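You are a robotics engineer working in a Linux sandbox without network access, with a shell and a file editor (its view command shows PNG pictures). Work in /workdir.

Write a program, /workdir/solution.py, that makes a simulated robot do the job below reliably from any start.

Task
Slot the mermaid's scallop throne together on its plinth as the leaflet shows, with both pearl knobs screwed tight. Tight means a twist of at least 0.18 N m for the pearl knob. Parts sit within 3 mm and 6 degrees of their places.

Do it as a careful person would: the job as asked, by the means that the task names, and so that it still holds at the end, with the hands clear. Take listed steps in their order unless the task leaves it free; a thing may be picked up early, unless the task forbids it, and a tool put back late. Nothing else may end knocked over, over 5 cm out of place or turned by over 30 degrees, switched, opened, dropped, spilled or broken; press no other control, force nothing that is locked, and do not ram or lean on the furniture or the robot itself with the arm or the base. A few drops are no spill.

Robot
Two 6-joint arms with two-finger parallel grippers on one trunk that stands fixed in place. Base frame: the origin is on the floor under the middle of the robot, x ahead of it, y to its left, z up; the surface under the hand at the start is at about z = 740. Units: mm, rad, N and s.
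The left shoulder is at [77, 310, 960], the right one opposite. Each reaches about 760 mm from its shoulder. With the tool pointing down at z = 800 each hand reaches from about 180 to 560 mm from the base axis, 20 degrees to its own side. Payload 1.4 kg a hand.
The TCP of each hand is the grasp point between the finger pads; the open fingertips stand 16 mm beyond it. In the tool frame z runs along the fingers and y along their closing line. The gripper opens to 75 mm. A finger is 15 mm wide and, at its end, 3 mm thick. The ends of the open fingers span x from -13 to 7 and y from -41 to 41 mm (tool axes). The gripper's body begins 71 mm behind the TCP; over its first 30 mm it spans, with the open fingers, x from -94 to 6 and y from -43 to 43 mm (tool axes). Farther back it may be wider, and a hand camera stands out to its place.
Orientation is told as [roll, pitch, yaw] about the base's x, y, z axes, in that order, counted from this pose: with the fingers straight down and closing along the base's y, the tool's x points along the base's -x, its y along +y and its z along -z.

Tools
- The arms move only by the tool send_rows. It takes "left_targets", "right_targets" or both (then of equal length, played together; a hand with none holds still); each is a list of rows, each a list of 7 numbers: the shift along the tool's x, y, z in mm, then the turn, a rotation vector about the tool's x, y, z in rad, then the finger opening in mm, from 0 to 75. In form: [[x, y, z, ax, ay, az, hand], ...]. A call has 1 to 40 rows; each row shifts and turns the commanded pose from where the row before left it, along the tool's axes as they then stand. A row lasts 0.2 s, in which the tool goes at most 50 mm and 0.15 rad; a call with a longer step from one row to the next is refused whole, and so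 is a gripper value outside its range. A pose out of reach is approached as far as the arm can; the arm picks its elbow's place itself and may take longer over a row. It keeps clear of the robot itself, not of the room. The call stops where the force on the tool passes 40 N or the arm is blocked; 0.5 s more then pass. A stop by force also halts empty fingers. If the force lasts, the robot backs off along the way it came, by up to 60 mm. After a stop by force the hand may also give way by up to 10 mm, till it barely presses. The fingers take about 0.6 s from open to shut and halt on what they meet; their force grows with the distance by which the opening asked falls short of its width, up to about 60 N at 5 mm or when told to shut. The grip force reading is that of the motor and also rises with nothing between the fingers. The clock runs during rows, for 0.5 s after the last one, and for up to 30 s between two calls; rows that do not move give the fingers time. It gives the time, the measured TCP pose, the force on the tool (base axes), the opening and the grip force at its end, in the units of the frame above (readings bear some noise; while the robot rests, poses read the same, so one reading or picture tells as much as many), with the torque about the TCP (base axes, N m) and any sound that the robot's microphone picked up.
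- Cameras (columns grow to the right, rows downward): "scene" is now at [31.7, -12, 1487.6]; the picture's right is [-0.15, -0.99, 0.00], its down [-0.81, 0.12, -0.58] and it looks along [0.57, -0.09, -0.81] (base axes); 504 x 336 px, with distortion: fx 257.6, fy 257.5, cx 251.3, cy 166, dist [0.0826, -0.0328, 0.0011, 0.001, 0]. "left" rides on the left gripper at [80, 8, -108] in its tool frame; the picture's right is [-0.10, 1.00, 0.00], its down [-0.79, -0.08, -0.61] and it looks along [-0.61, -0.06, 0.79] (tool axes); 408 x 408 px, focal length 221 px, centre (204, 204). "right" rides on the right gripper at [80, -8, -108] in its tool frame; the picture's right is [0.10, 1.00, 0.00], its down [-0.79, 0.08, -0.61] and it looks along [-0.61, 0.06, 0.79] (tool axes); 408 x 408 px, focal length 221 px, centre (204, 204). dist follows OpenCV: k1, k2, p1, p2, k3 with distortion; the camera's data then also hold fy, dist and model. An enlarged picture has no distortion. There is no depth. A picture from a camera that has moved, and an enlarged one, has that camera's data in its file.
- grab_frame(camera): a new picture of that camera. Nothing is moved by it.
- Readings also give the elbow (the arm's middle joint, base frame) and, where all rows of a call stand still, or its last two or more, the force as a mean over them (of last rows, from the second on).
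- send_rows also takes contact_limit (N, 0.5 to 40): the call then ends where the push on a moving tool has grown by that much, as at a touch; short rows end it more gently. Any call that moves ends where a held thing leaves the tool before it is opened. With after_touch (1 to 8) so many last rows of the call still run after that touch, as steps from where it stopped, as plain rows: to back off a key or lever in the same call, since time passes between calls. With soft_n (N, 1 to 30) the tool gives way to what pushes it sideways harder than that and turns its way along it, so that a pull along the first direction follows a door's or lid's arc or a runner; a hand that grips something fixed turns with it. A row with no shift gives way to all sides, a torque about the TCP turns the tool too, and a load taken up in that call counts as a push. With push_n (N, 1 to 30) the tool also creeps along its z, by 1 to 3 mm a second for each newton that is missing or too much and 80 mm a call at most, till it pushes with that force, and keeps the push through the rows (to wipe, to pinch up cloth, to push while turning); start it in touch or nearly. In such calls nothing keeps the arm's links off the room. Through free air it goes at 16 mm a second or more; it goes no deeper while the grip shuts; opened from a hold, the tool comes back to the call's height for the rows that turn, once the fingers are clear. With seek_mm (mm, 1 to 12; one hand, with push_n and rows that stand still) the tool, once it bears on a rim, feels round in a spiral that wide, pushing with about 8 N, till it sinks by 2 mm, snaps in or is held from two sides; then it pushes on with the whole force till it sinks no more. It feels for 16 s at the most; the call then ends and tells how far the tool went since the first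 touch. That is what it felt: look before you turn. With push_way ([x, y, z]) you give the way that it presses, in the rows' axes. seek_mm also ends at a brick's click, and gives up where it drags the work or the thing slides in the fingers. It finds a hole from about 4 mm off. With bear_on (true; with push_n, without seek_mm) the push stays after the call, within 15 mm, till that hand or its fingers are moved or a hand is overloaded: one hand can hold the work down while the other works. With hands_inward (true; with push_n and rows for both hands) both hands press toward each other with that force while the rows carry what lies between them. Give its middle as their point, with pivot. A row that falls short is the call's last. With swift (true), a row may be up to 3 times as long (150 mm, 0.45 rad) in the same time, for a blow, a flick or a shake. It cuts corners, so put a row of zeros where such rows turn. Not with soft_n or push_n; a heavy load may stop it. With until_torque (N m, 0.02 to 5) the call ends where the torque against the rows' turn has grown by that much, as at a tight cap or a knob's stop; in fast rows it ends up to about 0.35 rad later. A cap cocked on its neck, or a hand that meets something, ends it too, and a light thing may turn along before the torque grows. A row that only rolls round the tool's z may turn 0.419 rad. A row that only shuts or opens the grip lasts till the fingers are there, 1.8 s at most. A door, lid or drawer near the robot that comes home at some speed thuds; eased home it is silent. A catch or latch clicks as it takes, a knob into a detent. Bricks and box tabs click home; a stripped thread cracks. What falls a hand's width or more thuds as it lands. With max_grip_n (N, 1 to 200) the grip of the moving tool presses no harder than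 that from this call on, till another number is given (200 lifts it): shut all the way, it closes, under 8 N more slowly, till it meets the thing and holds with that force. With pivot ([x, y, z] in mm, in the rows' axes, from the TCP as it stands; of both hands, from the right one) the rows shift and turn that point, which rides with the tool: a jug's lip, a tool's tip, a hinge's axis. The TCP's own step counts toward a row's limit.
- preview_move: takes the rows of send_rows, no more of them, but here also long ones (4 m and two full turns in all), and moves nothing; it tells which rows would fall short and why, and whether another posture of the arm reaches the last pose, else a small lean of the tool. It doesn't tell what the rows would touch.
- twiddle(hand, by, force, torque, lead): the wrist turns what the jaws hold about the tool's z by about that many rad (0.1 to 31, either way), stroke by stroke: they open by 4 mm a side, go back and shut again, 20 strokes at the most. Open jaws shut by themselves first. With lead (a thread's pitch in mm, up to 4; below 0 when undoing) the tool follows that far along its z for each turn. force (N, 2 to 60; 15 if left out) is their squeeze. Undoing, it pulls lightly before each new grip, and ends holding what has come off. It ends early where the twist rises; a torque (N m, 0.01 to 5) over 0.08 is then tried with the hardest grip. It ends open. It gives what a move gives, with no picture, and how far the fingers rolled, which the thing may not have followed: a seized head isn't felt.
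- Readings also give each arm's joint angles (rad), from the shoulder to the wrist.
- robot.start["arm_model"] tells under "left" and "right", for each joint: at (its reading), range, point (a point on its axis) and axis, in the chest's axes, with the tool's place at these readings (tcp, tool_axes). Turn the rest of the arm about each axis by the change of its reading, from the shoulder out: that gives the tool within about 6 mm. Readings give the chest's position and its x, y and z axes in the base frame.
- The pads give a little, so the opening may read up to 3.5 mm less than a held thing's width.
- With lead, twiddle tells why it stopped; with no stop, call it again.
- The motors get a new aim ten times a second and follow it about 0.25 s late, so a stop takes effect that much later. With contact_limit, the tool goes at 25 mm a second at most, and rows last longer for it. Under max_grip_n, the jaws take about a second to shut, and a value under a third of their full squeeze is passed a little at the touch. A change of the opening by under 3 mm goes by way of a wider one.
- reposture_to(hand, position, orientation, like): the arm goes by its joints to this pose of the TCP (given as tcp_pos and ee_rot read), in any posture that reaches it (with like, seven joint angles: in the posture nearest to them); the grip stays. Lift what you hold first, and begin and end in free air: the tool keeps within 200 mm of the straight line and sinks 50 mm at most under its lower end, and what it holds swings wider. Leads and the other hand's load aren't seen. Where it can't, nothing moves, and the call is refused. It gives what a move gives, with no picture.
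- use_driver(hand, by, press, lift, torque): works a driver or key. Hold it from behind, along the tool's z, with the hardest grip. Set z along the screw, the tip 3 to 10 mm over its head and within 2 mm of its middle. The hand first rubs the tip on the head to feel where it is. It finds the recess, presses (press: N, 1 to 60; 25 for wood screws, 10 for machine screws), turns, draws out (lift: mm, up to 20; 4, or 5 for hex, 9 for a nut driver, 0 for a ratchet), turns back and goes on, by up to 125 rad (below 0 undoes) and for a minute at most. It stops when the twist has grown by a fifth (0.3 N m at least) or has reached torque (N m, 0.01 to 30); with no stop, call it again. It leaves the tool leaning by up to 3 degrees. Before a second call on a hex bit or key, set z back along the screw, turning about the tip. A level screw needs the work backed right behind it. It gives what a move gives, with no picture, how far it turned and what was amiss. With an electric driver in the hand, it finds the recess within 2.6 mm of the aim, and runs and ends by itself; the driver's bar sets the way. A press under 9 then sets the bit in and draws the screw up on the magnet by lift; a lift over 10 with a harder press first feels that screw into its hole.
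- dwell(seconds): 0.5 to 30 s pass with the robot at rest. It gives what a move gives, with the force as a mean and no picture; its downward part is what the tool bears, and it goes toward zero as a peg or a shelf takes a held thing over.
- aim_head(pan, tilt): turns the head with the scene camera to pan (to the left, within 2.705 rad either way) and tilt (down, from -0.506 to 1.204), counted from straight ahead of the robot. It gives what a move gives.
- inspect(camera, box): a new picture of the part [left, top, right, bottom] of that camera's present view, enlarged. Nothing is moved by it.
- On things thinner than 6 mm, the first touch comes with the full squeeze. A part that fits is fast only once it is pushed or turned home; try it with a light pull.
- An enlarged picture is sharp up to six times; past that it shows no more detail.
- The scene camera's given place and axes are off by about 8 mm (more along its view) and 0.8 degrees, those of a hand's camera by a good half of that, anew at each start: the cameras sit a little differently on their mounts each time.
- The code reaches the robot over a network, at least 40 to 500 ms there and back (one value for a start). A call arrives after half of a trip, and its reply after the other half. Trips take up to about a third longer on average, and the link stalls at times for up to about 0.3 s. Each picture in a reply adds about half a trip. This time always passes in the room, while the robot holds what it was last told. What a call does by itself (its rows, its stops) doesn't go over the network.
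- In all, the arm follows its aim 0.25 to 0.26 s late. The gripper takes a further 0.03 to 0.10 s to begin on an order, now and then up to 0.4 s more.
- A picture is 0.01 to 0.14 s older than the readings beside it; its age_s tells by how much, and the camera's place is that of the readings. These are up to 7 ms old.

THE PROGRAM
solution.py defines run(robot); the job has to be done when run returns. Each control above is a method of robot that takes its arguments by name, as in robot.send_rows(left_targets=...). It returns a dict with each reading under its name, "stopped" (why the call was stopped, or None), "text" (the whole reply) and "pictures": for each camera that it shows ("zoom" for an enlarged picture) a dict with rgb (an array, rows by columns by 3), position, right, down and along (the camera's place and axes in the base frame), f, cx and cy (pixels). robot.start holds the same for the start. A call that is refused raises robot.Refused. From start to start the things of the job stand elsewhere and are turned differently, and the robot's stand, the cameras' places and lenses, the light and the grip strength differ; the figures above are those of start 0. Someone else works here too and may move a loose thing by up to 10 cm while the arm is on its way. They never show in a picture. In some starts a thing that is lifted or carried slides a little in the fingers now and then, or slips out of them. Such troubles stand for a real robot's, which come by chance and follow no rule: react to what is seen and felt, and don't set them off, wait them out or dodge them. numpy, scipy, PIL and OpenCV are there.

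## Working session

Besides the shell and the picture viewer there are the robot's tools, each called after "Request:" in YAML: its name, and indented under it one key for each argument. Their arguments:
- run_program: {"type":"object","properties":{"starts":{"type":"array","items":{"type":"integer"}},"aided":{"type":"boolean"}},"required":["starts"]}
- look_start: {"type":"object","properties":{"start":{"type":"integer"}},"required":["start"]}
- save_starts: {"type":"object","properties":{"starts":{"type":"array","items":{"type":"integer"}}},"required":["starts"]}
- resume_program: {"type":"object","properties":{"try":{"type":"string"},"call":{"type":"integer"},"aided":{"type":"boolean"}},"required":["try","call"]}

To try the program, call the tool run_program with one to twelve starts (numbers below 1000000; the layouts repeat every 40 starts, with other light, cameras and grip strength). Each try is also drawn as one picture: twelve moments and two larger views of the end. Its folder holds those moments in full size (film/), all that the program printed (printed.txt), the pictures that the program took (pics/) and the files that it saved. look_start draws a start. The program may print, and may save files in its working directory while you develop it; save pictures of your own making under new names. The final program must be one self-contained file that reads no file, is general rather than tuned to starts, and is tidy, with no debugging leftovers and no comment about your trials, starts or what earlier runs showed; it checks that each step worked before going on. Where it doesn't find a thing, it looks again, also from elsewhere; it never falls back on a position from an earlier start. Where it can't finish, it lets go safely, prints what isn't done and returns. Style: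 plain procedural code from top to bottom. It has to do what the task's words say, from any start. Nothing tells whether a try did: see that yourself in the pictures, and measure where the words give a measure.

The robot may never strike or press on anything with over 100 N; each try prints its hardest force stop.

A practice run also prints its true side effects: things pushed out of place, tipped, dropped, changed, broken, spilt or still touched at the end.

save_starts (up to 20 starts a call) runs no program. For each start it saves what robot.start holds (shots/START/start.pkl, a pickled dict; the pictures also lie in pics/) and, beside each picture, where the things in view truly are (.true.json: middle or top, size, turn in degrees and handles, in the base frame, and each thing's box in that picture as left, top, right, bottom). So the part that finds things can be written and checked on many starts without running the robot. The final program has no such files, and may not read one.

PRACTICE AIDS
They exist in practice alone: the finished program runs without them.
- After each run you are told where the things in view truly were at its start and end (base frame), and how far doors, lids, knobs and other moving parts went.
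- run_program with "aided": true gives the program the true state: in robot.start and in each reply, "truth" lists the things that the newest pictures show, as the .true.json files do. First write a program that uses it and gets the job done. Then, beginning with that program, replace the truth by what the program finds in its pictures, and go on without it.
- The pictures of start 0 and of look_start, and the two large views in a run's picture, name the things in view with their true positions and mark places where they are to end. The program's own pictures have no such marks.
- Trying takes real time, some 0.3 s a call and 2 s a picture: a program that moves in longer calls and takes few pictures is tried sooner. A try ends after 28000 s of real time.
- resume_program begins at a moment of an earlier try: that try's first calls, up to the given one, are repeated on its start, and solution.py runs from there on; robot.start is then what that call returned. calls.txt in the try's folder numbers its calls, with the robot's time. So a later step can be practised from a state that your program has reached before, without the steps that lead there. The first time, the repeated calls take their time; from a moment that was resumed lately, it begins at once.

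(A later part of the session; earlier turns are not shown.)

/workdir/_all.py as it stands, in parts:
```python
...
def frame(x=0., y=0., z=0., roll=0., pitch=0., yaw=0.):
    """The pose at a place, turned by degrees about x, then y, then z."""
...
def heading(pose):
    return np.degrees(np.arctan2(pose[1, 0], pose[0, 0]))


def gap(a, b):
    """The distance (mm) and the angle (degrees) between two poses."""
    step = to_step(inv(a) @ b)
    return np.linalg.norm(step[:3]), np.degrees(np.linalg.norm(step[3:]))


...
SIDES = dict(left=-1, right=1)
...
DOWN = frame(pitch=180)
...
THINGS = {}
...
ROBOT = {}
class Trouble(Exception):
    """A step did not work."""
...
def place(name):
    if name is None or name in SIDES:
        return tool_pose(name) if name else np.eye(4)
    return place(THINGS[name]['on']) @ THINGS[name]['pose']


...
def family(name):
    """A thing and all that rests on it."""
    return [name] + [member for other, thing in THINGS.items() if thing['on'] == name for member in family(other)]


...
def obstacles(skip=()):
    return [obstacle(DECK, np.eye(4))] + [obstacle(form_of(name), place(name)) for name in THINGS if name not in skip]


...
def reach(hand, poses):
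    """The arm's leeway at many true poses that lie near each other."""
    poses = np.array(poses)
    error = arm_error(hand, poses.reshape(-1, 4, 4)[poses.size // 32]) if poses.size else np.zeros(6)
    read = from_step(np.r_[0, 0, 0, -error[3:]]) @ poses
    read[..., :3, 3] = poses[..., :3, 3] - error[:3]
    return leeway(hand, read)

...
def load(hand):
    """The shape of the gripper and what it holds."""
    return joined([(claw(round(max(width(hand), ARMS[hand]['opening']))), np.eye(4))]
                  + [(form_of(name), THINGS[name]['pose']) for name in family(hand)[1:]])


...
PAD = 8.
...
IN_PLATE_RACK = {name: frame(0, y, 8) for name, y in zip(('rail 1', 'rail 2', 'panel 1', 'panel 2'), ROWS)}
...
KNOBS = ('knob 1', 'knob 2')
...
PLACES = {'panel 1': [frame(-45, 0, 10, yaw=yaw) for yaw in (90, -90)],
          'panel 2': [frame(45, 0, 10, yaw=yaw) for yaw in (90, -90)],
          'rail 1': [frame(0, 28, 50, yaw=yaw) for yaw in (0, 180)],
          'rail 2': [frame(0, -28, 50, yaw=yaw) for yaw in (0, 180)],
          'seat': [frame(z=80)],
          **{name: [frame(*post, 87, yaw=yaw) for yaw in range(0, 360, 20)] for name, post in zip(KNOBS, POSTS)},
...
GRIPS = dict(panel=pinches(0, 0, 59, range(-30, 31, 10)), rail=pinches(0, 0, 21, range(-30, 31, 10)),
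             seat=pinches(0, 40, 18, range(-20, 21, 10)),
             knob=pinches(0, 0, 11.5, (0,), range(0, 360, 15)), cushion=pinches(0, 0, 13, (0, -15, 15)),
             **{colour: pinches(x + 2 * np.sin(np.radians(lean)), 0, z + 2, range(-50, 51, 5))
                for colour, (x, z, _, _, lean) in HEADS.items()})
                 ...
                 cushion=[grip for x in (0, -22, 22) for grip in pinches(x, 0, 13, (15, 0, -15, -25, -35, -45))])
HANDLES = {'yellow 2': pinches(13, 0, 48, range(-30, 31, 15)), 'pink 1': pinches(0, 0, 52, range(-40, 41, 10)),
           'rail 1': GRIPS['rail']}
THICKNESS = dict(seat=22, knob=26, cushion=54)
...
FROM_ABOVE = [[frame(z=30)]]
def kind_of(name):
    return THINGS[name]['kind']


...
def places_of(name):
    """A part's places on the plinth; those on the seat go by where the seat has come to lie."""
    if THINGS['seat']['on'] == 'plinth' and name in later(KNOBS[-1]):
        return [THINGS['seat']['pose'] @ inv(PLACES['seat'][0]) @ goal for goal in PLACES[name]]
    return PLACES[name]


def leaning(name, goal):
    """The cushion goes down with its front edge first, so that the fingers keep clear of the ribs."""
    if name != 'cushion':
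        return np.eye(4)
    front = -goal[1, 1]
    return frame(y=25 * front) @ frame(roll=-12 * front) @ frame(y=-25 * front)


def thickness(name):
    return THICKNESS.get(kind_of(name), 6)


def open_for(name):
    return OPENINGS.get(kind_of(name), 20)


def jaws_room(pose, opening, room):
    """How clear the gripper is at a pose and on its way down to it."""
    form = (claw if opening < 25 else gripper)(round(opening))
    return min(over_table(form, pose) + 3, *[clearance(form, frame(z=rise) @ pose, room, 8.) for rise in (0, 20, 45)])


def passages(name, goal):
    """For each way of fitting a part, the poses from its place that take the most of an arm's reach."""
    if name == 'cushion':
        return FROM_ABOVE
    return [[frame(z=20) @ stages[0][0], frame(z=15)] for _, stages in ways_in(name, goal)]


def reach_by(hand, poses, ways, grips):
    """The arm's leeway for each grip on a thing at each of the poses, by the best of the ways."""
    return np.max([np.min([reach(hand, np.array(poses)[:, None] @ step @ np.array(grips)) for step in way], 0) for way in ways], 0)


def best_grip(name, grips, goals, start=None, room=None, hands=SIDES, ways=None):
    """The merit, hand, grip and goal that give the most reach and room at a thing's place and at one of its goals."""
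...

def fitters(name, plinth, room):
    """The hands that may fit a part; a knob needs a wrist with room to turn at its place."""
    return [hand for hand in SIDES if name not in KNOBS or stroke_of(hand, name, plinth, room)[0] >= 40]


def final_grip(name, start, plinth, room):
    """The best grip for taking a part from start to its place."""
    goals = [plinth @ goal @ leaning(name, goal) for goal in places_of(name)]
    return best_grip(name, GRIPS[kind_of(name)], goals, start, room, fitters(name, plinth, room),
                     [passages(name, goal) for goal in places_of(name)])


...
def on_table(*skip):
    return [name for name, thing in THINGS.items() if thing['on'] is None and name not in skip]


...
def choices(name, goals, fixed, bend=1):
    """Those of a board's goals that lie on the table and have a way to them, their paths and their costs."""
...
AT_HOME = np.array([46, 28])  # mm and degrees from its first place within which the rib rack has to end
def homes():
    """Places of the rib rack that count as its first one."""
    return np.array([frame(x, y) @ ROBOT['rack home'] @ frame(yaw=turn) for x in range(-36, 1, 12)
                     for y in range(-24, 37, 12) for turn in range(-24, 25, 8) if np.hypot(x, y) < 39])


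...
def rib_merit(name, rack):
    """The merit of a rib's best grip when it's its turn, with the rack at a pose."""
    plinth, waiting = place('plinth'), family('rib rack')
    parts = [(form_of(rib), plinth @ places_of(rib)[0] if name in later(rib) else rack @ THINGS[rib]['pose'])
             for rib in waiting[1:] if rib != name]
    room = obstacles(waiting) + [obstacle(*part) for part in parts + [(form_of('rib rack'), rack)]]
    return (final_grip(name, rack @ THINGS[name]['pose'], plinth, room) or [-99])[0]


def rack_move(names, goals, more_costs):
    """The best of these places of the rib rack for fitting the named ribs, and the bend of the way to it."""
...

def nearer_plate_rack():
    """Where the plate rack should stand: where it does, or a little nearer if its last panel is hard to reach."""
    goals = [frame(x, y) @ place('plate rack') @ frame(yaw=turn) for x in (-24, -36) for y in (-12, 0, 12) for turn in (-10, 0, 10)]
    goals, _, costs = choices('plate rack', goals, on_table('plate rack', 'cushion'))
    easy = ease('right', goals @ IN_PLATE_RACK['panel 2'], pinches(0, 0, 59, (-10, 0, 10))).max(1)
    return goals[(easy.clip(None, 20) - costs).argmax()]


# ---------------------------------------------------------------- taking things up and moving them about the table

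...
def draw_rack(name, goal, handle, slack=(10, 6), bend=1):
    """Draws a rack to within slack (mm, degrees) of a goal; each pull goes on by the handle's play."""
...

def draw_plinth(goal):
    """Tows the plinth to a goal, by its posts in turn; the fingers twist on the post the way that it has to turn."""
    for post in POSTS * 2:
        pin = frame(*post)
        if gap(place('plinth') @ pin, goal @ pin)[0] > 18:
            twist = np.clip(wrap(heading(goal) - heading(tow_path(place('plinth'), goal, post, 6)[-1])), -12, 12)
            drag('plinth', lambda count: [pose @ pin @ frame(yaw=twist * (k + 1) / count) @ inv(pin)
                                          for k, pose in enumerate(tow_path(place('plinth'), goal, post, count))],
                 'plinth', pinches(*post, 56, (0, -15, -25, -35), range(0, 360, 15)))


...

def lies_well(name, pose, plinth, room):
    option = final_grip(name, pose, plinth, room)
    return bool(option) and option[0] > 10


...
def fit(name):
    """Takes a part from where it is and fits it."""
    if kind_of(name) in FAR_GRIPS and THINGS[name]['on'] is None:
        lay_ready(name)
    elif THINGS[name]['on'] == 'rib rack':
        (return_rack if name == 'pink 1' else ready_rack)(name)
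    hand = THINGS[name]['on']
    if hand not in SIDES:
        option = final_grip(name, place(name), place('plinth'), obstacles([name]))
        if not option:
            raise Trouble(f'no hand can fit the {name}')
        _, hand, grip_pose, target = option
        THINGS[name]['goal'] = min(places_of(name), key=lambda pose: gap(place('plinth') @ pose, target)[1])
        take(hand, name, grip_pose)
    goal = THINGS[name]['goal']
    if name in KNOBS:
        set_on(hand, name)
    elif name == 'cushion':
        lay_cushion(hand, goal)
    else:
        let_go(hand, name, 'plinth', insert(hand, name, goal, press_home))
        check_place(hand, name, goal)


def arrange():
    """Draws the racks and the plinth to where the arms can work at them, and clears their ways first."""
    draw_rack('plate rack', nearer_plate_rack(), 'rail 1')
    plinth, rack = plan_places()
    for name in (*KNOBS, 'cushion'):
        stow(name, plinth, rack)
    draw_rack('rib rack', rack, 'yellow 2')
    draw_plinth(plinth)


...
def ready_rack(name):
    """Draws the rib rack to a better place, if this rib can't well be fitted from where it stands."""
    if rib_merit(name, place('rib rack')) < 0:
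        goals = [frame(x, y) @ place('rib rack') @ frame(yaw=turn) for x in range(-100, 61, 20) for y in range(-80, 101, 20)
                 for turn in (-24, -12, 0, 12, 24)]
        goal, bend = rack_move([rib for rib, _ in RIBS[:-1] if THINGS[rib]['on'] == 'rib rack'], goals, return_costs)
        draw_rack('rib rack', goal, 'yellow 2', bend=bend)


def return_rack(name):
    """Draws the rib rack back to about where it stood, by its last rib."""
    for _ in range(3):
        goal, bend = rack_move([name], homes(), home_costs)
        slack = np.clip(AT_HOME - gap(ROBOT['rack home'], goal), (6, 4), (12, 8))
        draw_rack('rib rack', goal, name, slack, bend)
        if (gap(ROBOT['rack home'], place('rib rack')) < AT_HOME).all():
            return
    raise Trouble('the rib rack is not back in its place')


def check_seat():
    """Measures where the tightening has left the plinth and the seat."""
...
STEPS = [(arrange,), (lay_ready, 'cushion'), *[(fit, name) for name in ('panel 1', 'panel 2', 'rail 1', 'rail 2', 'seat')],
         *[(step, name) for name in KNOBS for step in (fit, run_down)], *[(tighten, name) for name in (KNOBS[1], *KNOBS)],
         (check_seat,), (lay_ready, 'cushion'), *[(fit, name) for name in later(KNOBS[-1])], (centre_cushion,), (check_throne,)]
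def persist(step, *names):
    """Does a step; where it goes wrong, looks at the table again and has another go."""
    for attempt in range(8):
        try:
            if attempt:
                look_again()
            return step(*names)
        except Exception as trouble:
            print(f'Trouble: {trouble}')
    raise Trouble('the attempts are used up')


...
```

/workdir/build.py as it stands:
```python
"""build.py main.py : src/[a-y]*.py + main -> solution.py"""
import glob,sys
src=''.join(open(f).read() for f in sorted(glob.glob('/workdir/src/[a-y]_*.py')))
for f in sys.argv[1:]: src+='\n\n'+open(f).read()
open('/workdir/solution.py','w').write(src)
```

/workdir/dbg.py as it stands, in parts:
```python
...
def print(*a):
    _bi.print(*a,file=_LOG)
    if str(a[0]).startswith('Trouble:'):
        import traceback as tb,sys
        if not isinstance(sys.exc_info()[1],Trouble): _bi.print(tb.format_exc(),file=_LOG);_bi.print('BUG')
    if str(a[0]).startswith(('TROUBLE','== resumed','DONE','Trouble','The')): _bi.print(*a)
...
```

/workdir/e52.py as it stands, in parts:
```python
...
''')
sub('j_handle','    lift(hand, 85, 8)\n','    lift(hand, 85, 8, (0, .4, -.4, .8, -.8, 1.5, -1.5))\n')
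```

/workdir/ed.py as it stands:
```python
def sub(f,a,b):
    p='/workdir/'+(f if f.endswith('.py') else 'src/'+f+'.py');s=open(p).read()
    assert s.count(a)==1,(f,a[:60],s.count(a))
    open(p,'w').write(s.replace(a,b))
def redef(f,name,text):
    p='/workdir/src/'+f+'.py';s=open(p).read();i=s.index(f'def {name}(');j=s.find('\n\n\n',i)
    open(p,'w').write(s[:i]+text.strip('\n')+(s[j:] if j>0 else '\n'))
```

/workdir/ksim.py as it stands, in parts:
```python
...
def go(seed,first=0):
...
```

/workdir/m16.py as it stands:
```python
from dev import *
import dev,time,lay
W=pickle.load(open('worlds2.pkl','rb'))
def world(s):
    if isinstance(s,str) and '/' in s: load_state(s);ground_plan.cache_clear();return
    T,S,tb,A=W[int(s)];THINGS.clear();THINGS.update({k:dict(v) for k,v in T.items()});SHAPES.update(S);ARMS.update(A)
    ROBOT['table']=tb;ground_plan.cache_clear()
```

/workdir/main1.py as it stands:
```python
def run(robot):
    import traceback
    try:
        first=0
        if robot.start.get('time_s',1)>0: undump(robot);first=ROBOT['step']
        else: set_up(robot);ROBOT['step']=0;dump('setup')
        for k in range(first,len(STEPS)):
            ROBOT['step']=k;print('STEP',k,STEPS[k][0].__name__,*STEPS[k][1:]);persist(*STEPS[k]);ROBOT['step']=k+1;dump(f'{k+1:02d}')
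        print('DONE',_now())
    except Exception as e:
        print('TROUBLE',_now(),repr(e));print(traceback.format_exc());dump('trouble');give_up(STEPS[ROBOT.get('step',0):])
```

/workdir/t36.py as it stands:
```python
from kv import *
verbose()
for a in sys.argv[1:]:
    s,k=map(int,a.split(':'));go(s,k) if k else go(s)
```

View /workdir/v/a.png

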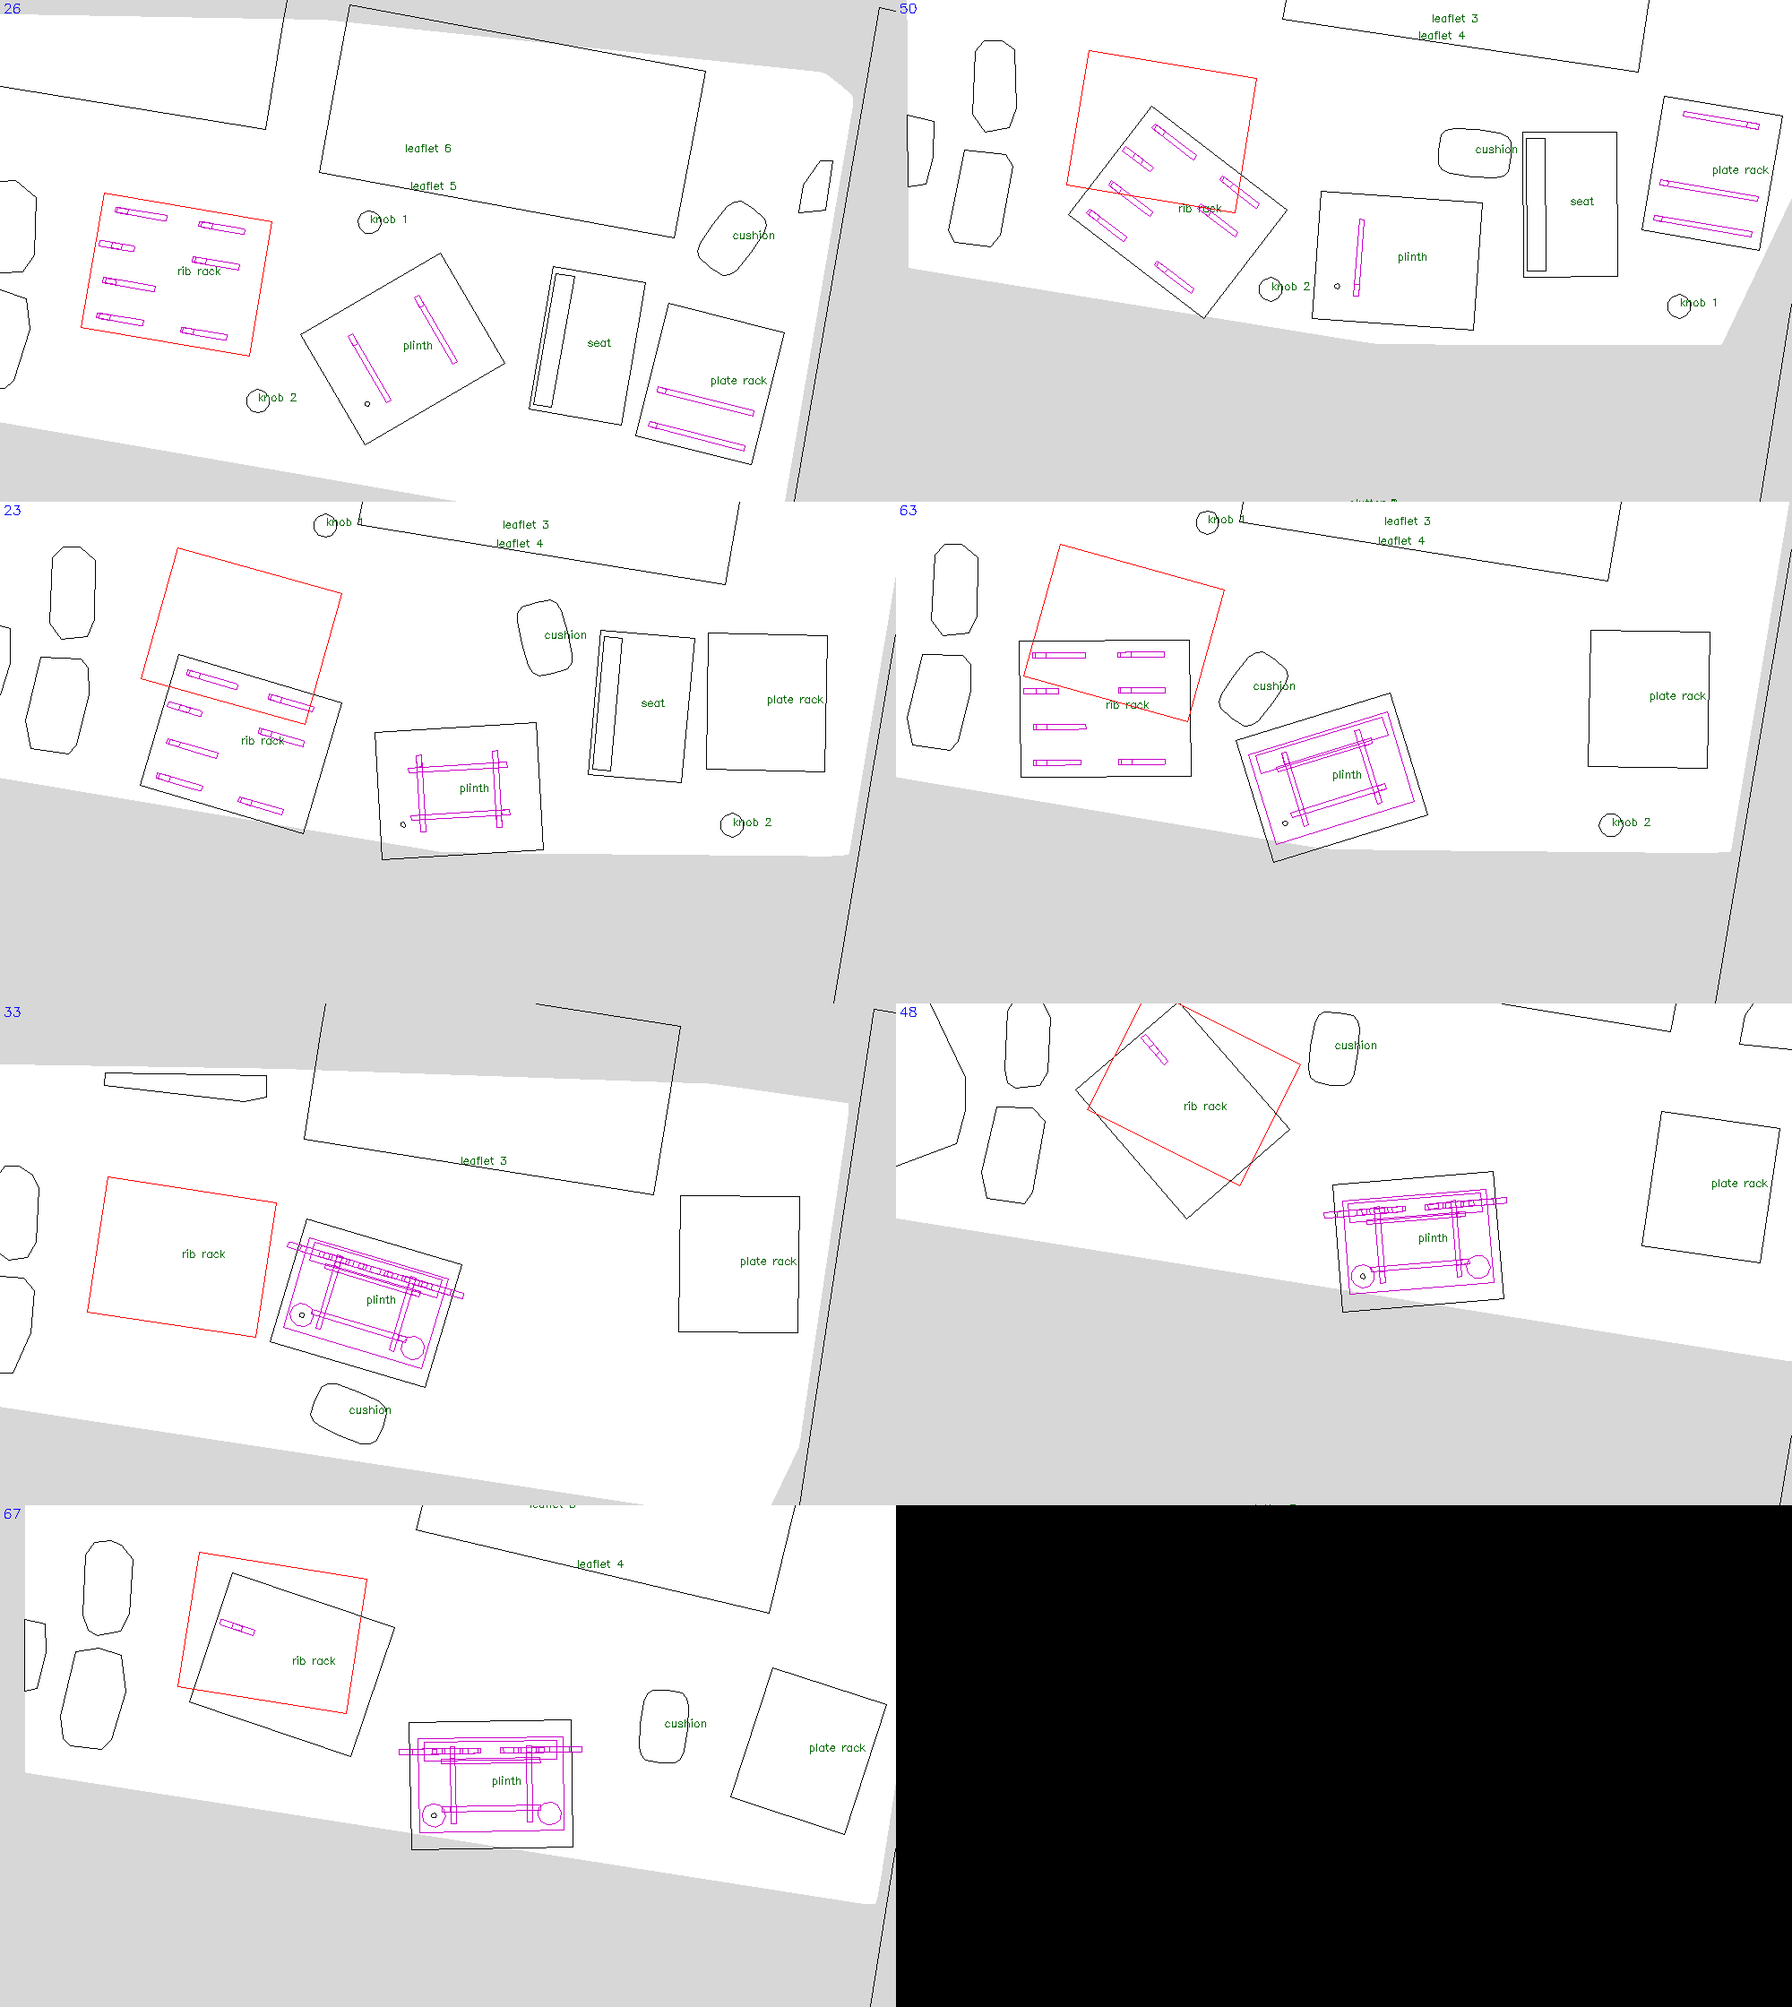

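```bash
cd /workdir && cat > t43.py <<'EOF'
from m16 import *
for k in range(20):
    world(k)
    print(k,*[f"{n} {place(n)[:2,3].round()} {round(heading(place(n)))} |" for n in ('rib rack','plate rack','seat','plinth','cushion')],[place(n)[:2,3].round().tolist() for n in KNOBS], place('wall')[:2,3].round())
EOF
python3 t43.py | head -20
```

```text
0 rib rack [540. 196.] -99 | plate rack [ 417. -422.] -110 | seat [ 421. -257.] -26 | plinth [ 502. -110.] -102 | cushion [586.  31.] -5 | [[314.0, -147.0], [416.0, 36.0]] [ -72. -468.]
1 rib rack [517. 210.] -99 | plate rack [ 432. -415.] -88 | seat [ 442. -275.] -9 | plinth [ 482. -117.] -104 | cushion [561.  45.] -11 | [[405.0, 21.0], [333.0, -16.0]] [ -71. -458.]
2 rib rack [588. 128.] -99 | plate rack [ 452. -494.] -111 | seat [ 507. -355.] -9 | plinth [ 526. -189.] -95 | cushion [630. -37.] -9 | [[418.0, 58.0], [434.0, -52.0]] [ -86. -519.]
3 rib rack [450. 208.] -106 | plate rack [ 372. -409.] -91 | seat [ 367. -261.] -5 | plinth [396. -88.] -99 | cushion [488.  46.] -7 | [[580.0, 110.0], [224.0, -138.0]] [ -77. -460.]
4 rib rack [532. 192.] -99 | plate rack [ 423. -436.] -88 | seat [ 458. -292.] -9 | plinth [ 494. -127.] -84 | cushion [578.  26.] -5 | [[411.0, 27.0], [445.0, 60.0]] [ -72. -473.]
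5 rib rack [545. 192.] -98 | plate rack [ 415. -434.] -116 | seat [ 474. -293.] -8 | plinth [ 506. -132.] -106 | cushion [592.  26.] -4 | [[439.0, 29.0], [359.0, 6.0]] [ -70. -475.]
6 rib rack [486. 165.] -100 | plate rack [ 357. -461.] -104 | seat [ 402. -317.] -10 | plinth [ 436. -142.] -114 | cushion [528.  -2.] -6 | [[288.0, -55.0], [337.0, 70.0]] [ -85. -496.]
7 rib rack [507. 219.] -99 | plate rack [ 368. -411.] -108 | seat [ 431. -265.] -9 | plinth [451. -92.] -107 | cushion [552.  53.] -6 | [[368.0, 132.0], [338.0, 8.0]] [ -70. -450.]
8 rib rack [499.  64.] -117 | plate rack [ 382. -544.] -98 | seat [ 419. -405.] -8 | plinth [ 457. -237.] -84 | cushion [ 544. -102.] -7 | [[297.0, -337.0], [351.0, -129.0]] [-100. -595.]
9 rib rack [523. 229.] -99 | plate rack [ 504. -413.] -110 | seat [ 428. -256.] -13 | plinth [483. -78.] -99 | cushion [529.  75.] -40 | [[323.0, -162.0], [324.0, 55.0]] [ -71. -433.]
10 rib rack [440. 220.] -99 | plate rack [ 426. -414.] -109 | seat [ 355. -260.] 0 | plinth [393. -94.] -89 | cushion [484.  54.] -6 | [[305.0, 78.0], [251.0, 4.0]] [ -72. -460.]
11 rib rack [508. 214.] -99 | plate rack [ 430. -420.] -101 | seat [ 434. -271.] -9 | plinth [471. -94.] -99 | cushion [568.  50.] -176 | [[318.0, -170.0], [346.0, 47.0]] [ -68. -458.]
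12 rib rack [516. 218.] -99 | plate rack [ 480. -404.] -99 | seat [ 412. -230.] -12 | plinth [469. -82.] -102 | cushion [568.  58.] -27 | [[308.0, -28.0], [318.0, 45.0]] [ -72. -448.]
13 rib rack [531. 226.] -99 | plate rack [ 522. -429.] -91 | seat [ 451. -243.] -23 | plinth [481. -80.] -102 | cushion [347.  29.] -112 | [[361.0, 155.0], [432.0, 88.0]] [ -66. -444.]
14 rib rack [547. 169.] -99 | plate rack [ 405. -459.] -109 | seat [ 467. -314.] -9 | plinth [ 510. -157.] -101 | cushion [620.   7.] -17 | [[427.0, 62.0], [362.0, -39.0]] [ -83. -483.]
15 rib rack [550. 161.] -104 | plate rack [ 452. -464.] -105 | seat [ 470. -312.] -4 | plinth [ 478. -150.] -101 | cushion [590.  -0.] -6 | [[446.0, 30.0], [379.0, -33.0]] [ -81. -491.]
16 rib rack [450. 218.] -100 | plate rack [ 316. -389.] -96 | seat [ 337. -239.] -19 | plinth [394. -88.] -101 | cushion [455.  69.] -36 | [[307.0, 125.0], [284.0, 44.0]] [ -75. -456.]
17 rib rack [408. 261.] -99 | plate rack [ 370. -378.] -114 | seat [ 279. -207.] -3 | plinth [368. -47.] -99 | cushion [452.  94.] -6 | [[195.0, -102.0], [240.0, 66.0]] [ -67. -424.]
18 rib rack [478. 111.] -98 | plate rack [ 438. -525.] -105 | seat [ 378. -351.] -5 | plinth [ 438. -197.] -94 | cushion [526. -54.] -5 | [[272.0, -267.0], [313.0, -38.0]] [ -80. -566.]
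19 rib rack [545. 178.] -100 | plate rack [ 463. -455.] -97 | seat [ 457. -305.] -25 | plinth [ 496. -139.] -114 | cushion [588.  11.] -6 | [[383.0, 15.0], [379.0, 91.0]] [ -83. -473.]
```

```bash
cd /workdir && cat > t44.py <<'EOF'
from kv import *
W=sys.stdout.write
def table(name):
    room=obstacles([name]);grips=GRIPS[kind_of(name)]
    for h in SIDES:
        near=reach_by(h,[place(name)],FROM_ABOVE,grips)[0]
        if near.max()<-30: continue
        W(f'{h} near {near.round()}\n room {np.round([jaws_room(place(name)@g,open_for(name),room) for g in grips])}\n')
        for goal in places_of(name):
            G_=place('plinth')@goal@leaning(name,goal)
            W(f'  far {reach_by(h,[G_],passages(name,goal),grips)[0].round()}\n  room {np.round([jaws_room(G_@g,thickness(name)+7,room) for g in grips])}\n')
for a in sys.argv[1:]:
    s,k=map(int,a.split(':'));go(s,k);n=dev.STEPS[k][1];table(n)
    W(f"home {gap(ROBOT['rack home'],place('rib rack'))}\n")
    if n=='pink 1': W(f"handles {[reach_by(h,[place(n)],FROM_ABOVE,HANDLES[n])[0].round() for h in SIDES]}\n")
EOF
python3 t44.py 50:3 23:6 26:4 33:23 48:22 67:22 | cut -c1-260 | head -90
```

```text
== 50 FAILED at 3 fit ('panel 2',) plinth [ 394. -109.] -94 drags 4 sim 235 real 0
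     [3] Trouble: no hand can fit the panel 2 
right near [-11. -31. -13. -23. -17. -17. -22. -13. -29. -10. -38. -10. -48. -12.]
 room [  8. -44.   8. -29.   8.  -9.   8.   8. -13.   8. -53.   8. -87.   8.]
  far [101. -74. 117. -67.  95. -60.  70. -53.  45. -47.  18. -43. -13. -41.]
  room [ 7.  8.  8.  8.  8.  4.  8.  2.  8. -1.  8. -2.  8. -4.]
  far [-73. 103. -65. 115. -58.  93. -51.  69. -45.  44. -41.  16. -38. -15.]
  room [ 8.  7.  8.  8.  4.  8.  2.  8. -1.  8. -2.  8. -4.  8.]
home (np.float64(96.18899047341776), np.float64(28.17826781874464))
== 23 FAILED at 6 fit ('seat',) plinth [360. -59.] -86 drags 2 sim 303 real 0
     [6] Trouble: no hand can fit the seat 
right near [131. -97.  99. -93.  68. -89.  33. -86. -13. -83.]
 room [8. 8. 8. 8. 8. 8. 8. 8. 8. 8.]
  far [-24.  80. -13.  64.  -4.  46.   4.  26.  11.   3.]
  room [8. 8. 8. 8. 8. 8. 8. 8. 8. 8.]
home (np.float64(126.83044144335052), np.float64(0.7346395924485452))
== 26 FAILED at 4 fit ('rail 1',) plinth [290.   7.] -60 drags 2 sim 184 real 0
     [4] Trouble: no hand can fit the rail 1 
right near [ 6. 16. 33. 32. 30. 30. 31. 32. 35. 37. 41. 45. 50. 54.]
 room [-22. -34. -24. -28. -24. -25. -29. -22. -28. -20. -44. -20. -79. -22.]
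  far [-12.  88.   1.  79.  13.  69.  22.  57.  31.  43.  38.  26.  45.   5.]
  room [ 8.  8.  8.  8.  8.  8.  8.  8.  8.  8.  1.  1. -6. -6.]
  far [ 89. -12.  79.   1.  69.  12.  57.  22.  43.  31.  26.  38.   5.  45.]
  room [ 8.  8.  8.  8.  8.  8.  8.  8.  8.  8.  1.  1. -6. -6.]
home (np.float64(0.0), np.float64(0.0))
== 33 FAILED at 23 fit ('cushion',) plinth [348.  50.] -106 drags 1 sim 880 real 3
     [23] Trouble: no hand can fit the cushion 
left near [99. 13. 82. -6. 88. 31.]
 room [-32. -18. -29. -27. -32. -11.]
  far [ 86.  21. 102.   3.  65.  36.]
  room [3. 3. 2. 2. 2. 2.]
  far [ 22.  88.   4. 104.  37.  68.]
  room [3. 3. 2. 2. 2. 2.]
right near [-124.   74. -123.  124. -122.   17.]
 room [-32. -18. -29. -27. -32. -11.]
  far [ -89.   33. -101.   89.  -78.  -29.]
  room [3. 3. 2. 2. 2. 2.]
  far [ 34. -86.  89. -99. -29. -75.]
  room [3. 3. 2. 2. 2. 2.]
home (np.float64(0.0), np.float64(0.0))
== 48 FAILED at 22 fit ('pink 1',) plinth [ 420. -133.] -85 drags 14 sim 984 real 2
     [22] Trouble: no hand can draw the rib rack 
left near [-185.   20. -173.    8. -160.   -5. -148.  -18. -135.  -31. -122.  -44. -108.  -57.  -95.  -69.  -82.  -82.  -69.  -95.  -56. -108.  -44. -120.  -32. -133.  -20. -145.   -8. -157.   -5. -168.   -5.
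 -179.   -5. -190.   -7. -200.   -9. -210.  -12. -219.]
 room [8. 8. 8. 8. 8. 8. 8. 8. 8. 8. 8. 8. 8. 8. 8. 8. 8. 8. 8. 8. 8. 8. 8. 8. 8. 8. 8. 8. 8. 8. 8. 8. 8. 8. 8. 8. 8. 8. 8. 8. 8. 8.]
  far [  39. -211.   21. -199.    4. -186.  -13. -173.  -30. -158.  -47. -143.  -64. -128.  -80. -112.  -97.  -96. -112.  -80. -128.  -64. -142.  -47. -157.  -41. -170.  -38. -183.  -37. -196.  -37. -207.
  -37. -218.  -39. -228.  -40. -237.  -43. -245.  -47.]
  room [  8.   8.   8.   8.   8.   8.   8.   8.   8.   8.   8.   8.   8.   8.   8.   8.   8.   8.   8.   8.   8.   8.   8.   8.   8.   8.   7.   7.   5.   5.   2.   2.  -1.  -1.  -4.  -4.  -8.  -8. -11.
 -11. -15. -15.]
  far [-212.   38. -199.   21. -187.    4. -173.  -14. -159.  -31. -144.  -48. -129.  -64. -113.  -81.  -97.  -97.  -80. -113.  -64. -128.  -47. -143.  -41. -157.  -38. -171.  -37. -184.  -37. -196.  -38.
 -208.  -39. -219.  -41. -229.  -43. -238.  -47. -246.]
  room [  8.   8.   8.   8.   8.   8.   8.   8.   8.   8.   8.   8.   8.   8.   8.   8.   8.   8.   8.   8.   8.   8.   8.   8.   8.   8.   7.   7.   5.   5.   2.   2.  -1.  -1.  -4.  -4.  -8.  -8. -11.
 -11. -15. -15.]
home (np.float64(29.44512264603129), np.float64(22.606821472685237))
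handles [array([-152.,    6., -125.,  -19.,  -98.,  -45.,  -71.,  -71.,  -45.,  -97.,  -21., -123.,   -5., -149.,   -5., -173.,   -7., -196.]), array([-343.,  -94., -306., -137., -266., -180., -224., -224., -180., -266., -136., -306., -124., -343., -124., -376
== 67 FAILED at 22 fit ('pink 1',) plinth [372. -97.] -89 drags 12 sim 976 real 2
     [22] Trouble: no hand can draw the rib rack 
left near [-41. -22. -35. -19. -31. -16. -27. -15. -23. -13. -21. -12. -18. -12. -17. -12. -15. -12. -14. -12. -13. -13. -12. -16. -12. -19. -12. -22. -12. -25. -12. -29. -13. -33. -14. -37. -16. -42. -18.
 -47. -21. -53.]
 room [8. 8. 8. 8. 8. 8. 8. 8. 8. 8. 8. 8. 8. 8. 8. 8. 8. 8. 8. 8. 8. 8. 8. 8. 8. 8. 8. 8. 8. 8. 8. 8. 8. 8. 8. 8. 8. 8. 8. 8. 8. 8.]
  far [  75. -172.   57. -160.   40. -147.   23. -134.    6. -120.  -11. -106.  -28.  -91.  -44.  -75.  -60.  -59.  -75.  -46.  -90.  -43. -105.  -38. -119.  -37. -132.  -36. -145.  -35. -157.  -35. -168.
  -36. -179.  -37. -189.  -39. -198.  -42. -206.  -47.]
  room [  8.   8.   8.   8.   8.   8.   8.   8.   8.   8.   8.   8.   8.   8.   8.   8.   8.   8.   8.   8.   8.   8.   8.   8.   8.   8.   7.   7.   5.   5.   2.   2.  -1.  -1.  -4.  -4.  -8.  -8. -11.
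 -11. -15. -15.]
  far [-170.   78. -158.   60. -145.   43. -132.   26. -118.    8. -103.   -8.  -88.  -25.  -73.  -41.  -57.  -57.  -46.  -73.  -43.  -88.  -39. -103.  -37. -117.  -36. -130.  -36. -143.  -36. -155.  -36.
 -167.  -38. -177.  -40. -187.  -43. -196.  -48. -204.]
  room [  8.   8.   8.   8.   8.   8.   8.   8.   8.   8.   8.   8.   8.   8.   8.   8.   8.   8.   8.   8.   8.   8.   8.   8.   8.   8.   7.   7.   5.   5.   2.   2.  -1.  -1.  -4.  -4.  -8.  -8. -11.
 -11. -15. -15.]
home (np.float64(43.53522894015125), np.float64(9.713058885061328))
handles [array([-22.,   4., -14.,   6.,  -9.,   6.,   3.,   3.,   6.,  -3.,   7.,  -7.,   5., -15.,   2., -25.,  -6., -36.]), array([-292.,  -62., -257., -100., -219., -140., -180., -180., -140., -219., -100., -256.,  -70., -291.,  -71., -323.,  -74., -351.])]
```

```bash
cd /workdir && cat > e54.py <<'EOF'
from ed import *
redef('i_plan','pinches','''
def pinches(x, y, z, tilts, yaws=(0, 180), leans=(0,)):
    """Poses of the tool with the middle of its pads at a point."""
    return [frame(x, y, z, roll=lean) @ frame(pitch=tilt, yaw=yaw) @ DOWN @ frame(z=-PAD)
            for lean, tilt, yaw in product(leans, tilts, yaws)]
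''')
sub('i_plan',"'pink 1': pinches(0, 0, 52, range(-40, 41, 10)),\n           'rail 1': GRIPS['rail']}","'rail 1': GRIPS['rail'],\n           'pink 1': pinches(0, 0, 52, range(-40, 41, 10), leans=(0, -3.5, 3.5))}")
redef('i_plan','nearer_plate_rack','''
def nearer_plate_rack():
    """Where the plate rack should stand: where it does, or a little nearer if its last panel is hard to reach."""
    goals = [frame(x, y) @ place('plate rack') @ frame(yaw=turn) for x, y, turn in product((-24, -36), (-12, 0, 12), range(-20, 21, 10))]
    goals, _, costs = choices('plate rack', goals, on_table('plate rack', 'cushion'))
    room = obstacles(family('plate rack'))
    easy = [merit_of(best_grip('panel 2', GRIPS['panel'], [pose], pose, room)) for pose in goals @ IN_PLATE_RACK['panel 2']]
    return goals[(np.minimum(easy, 20) - costs).argmax()]
''')
sub('i_plan','''def fitters(name''','''def merit_of(option):
    return option[0] if option else -99


def fitters(name''')
sub('i_plan',"return (final_grip(name, rack @ THINGS[name]['pose'], plinth, room) or [-99])[0]","return merit_of(final_grip(name, rack @ THINGS[name]['pose'], plinth, room))")
redef('j_handle','lies_well','''
def lies_well(name, pose, plinth, room):
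    return merit_of(final_grip(name, pose, plinth, room)) > 10
''')
sub('j_handle','def draw_plinth(goal):','def draw_plinth(goal, slack):')
sub('j_handle','goal @ pin)[0] > 18:','goal @ pin)[0] > slack:')
sub('n_job','''    draw_plinth(plinth)
''','''    for slack in (18, 8):
        draw_plinth(plinth, slack)
        if lies_well('seat', place('seat'), place('plinth'), obstacles(PLACES)):
            return
''')
redef('n_job','return_rack','''
def return_rack(name):
    """Draws the rib rack back to about where it stood, by its last rib."""
    for least in (8, 0, -8, -16):
        if ((gap(ROBOT['rack home'], place('rib rack')) < AT_HOME).all()
                and rib_merit(name, place('rib rack')) > least - 12 * ROBOT['attempt']):
            return
        goal, bend = rack_move([name], homes(), home_costs)
        slack = np.clip(AT_HOME - gap(ROBOT['rack home'], goal), (6, 4), (12, 8))
        draw_rack('rib rack', goal, name, slack, bend)
    raise Trouble('the rib rack is not back in its place')
''')
sub('n_job',"if rib_merit(name, place('rib rack')) < 0:","if rib_merit(name, place('rib rack')) < -8 * ROBOT['attempt']:")
sub('n_job','''    for attempt in range(8):
        try:
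''','''    for attempt in range(8):
        ROBOT['attempt'] = attempt
        try:
''')
EOF
python3 e54.py; (python3 t36.py 50:0 48:22 > k1.txt 2>&1 &) ; python3 t36.py 23:0 67:22 | cut -c1-200 | head -50; sleep 10; cat k1.txt | cut -c1-200 | head -50
```

```text
PLAN [362. -60.] -80.0 [422.06 195.89] -105.66652889773843
SET right knob 2 [ 320. -380.] 0
DRAG rib rack [542.06 195.89] -106 to [416.46 195.89] -106 got [415.24 196.92] -106
DRAG plinth [488.62 -99.81] -99 to [362. -60.] -80 got [359.79 -59.45] -86
DRAG plinth [359.79 -59.45] -86 to [362. -60.] -80 got [367.24 -63.07] -80
SET left cushion [ 500. -100.] -67
== 23 FAILED at 7 fit ('knob 1',) plinth [367. -63.] -80 drags 3 sim 372 real 22
     [7] Trouble: no hand can fit the knob 1 
DRAG rib rack [499.69 116.26] -126 to [555.53 165.49] -70 got [559.32 166.97] -74
== 67 OK plinth [372. -97.] -89 drags 4 sim 1038 real 2
DRAG plate rack [ 531.32 -465.93] -109 to [ 489.72 -465.93] -84 got [ 485.31 -468.3 ] -85
DRAG plate rack [ 485.31 -468.3 ] -85 to [ 499.73 -463.55] -88 got [ 496.58 -466.6 ] -90
PLAN [ 374. -132.] -90.0 [454.97 152.71] -123.2923406748918
SET right knob 1 [ 340. -440.] 0
SET right knob 2 [360.  20.] 30
DRAG rib rack [544.97 167.71] -99 to [449.37 147.11] -128 got [450.64 148.86] -127
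DRAG plinth [ 498.08 -146.27] -89 to [ 374. -132.] -90 got [ 381.81 -132.9 ] -94
DRAG plinth [ 381.81 -132.9 ] -94 to [ 374. -132.] -90 got [ 382.38 -131.84] -91
DRAG plinth [ 382.38 -131.84] -91 to [ 374. -132.] -90 got [ 369.7  -136.38] -76
DRAG plinth [ 369.7  -136.38] -76 to [ 374. -132.] -90 got [ 369.23 -133.01] -86
SET right cushion [ 500. -200.] 84
SET right cushion [ 400. -320.] 24
DRAG rib rack [450.64 148.86] -127 to [496.24  83.26] -127 got [494.51  79.75] -128
DRAG rib rack [494.51  79.75] -128 to [550.57 173.31] -70 got [556.75 177.37] -68
DRAG rib rack [556.75 177.37] -68 to [538.78 163.65] -78 got [533.86 167.32] -74
== 50 OK plinth [ 369. -133.] -86 drags 10 sim 1188 real 35
     [9] Trouble: (pushed knob 2 to [388.  35.]) 
     [9] Trouble: (pushed knob 2 to [398.   2.]) 
```

```bash
cd /workdir && tail -5 k1.txt | cut -c1-200; python3 - <<'EOF'
import json,glob
for s in range(20):
    f=glob.glob(f'/workdir/shots/{s}/pics/*scene*.true.json')
    if not f: continue
    t=json.load(open(f[0]));t=t if isinstance(t,list) else t.get('things',t)
    print(s,[x.get('centre') or x.get('middle') for x in t if 'knob' in x['name']])
EOF
ls runs | tail -40 | tr '\n' ' '
```

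```text
DRAG rib rack [575.4  135.49] -137 to [559.06 141.42] -140 got [556.45 140.56] -144
DRAG rib rack [556.45 140.56] -144 to [568.39 143.1 ] -136 got [573.84 147.58] -137
DRAG rib rack [573.84 147.58] -137 to [560.18 138.51] -143 got [563.66 140.97] -143
SET right cushion [ 500. -320.] -7
== 48 OK plinth [ 420. -133.] -85 drags 9 sim 1147 real 7
0 [[422.0, 21.0, 752.0], [319.0, -160.0, 752.0]]
1 [[328.0, -7.0, 752.0], [400.0, 29.0, 752.0]]
2 [[411.0, 75.0, 752.0], [428.0, -35.0, 752.0]]
3 [[221.0, -136.0, 752.0], [576.0, 116.0, 752.0]]
4 [[423.0, 18.0, 752.0], [459.0, 50.0, 752.0]]
5 [[437.0, 20.0, 752.0], [356.0, -2.0, 752.0]]
6 [[327.0, 84.0, 752.0], [280.0, -42.0, 752.0]]
7 [[343.0, 6.0, 752.0], [372.0, 130.0, 752.0]]
8 [[360.0, -115.0, 752.0], [310.0, -324.0, 752.0]]
9 [[311.0, -175.0, 752.0], [312.0, 43.0, 752.0]]
10 [[251.0, 0.0, 752.0], [305.0, 75.0, 752.0]]
11 [[318.0, -166.0, 752.0], [347.0, 50.0, 752.0]]
12 [[314.0, 43.0, 752.0], [304.0, -31.0, 752.0]]
13 [[411.0, 79.0, 752.0], [339.0, 148.0, 752.0]]
14 [[426.0, 72.0, 752.0], [362.0, -27.0, 752.0]]
15 [[381.0, -18.0, 752.0], [447.0, 46.0, 752.0]]
16 [[298.0, 122.0, 752.0], [276.0, 41.0, 752.0]]
17 [[236.0, 56.0, 752.0], [193.0, -111.0, 752.0]]
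18 [[307.0, -34.0, 752.0], [262.0, -262.0, 752.0]]
19 [[386.0, 17.0, 752.0], [380.0, 93.0, 752.0]]
029_start18 029_start19 030_start0 030_start10 030_start13 030_start3 031_start0 031_start10 031_start2 031_start3 032_start0 033_start42 033_start43 033_start46 033_start50 034_start48 034_start49 034_start56 034_start59 035_start42 035_start48 035_start56 035_start59 036_start42 036_start46 036_start48 036_start57 037_start40 037_start46 037_start48 037_start57 038_start57 039_start41 039_start44 039_start45 039_start47 040_start51 040_start52 040_start53 040_start54 
```

```bash
cd /workdir && python3 build.py dbg.py main1.py; python3 -c "import ast;ast.parse(open('solution.py').read())"; cp -r src src_041
(python3 ksim.py $(seq 0 2 119) > k1.txt 2>&1 &); (python3 ksim.py $(seq 1 2 119) > k2.txt 2>&1 &)
```

```text
(no output)
```

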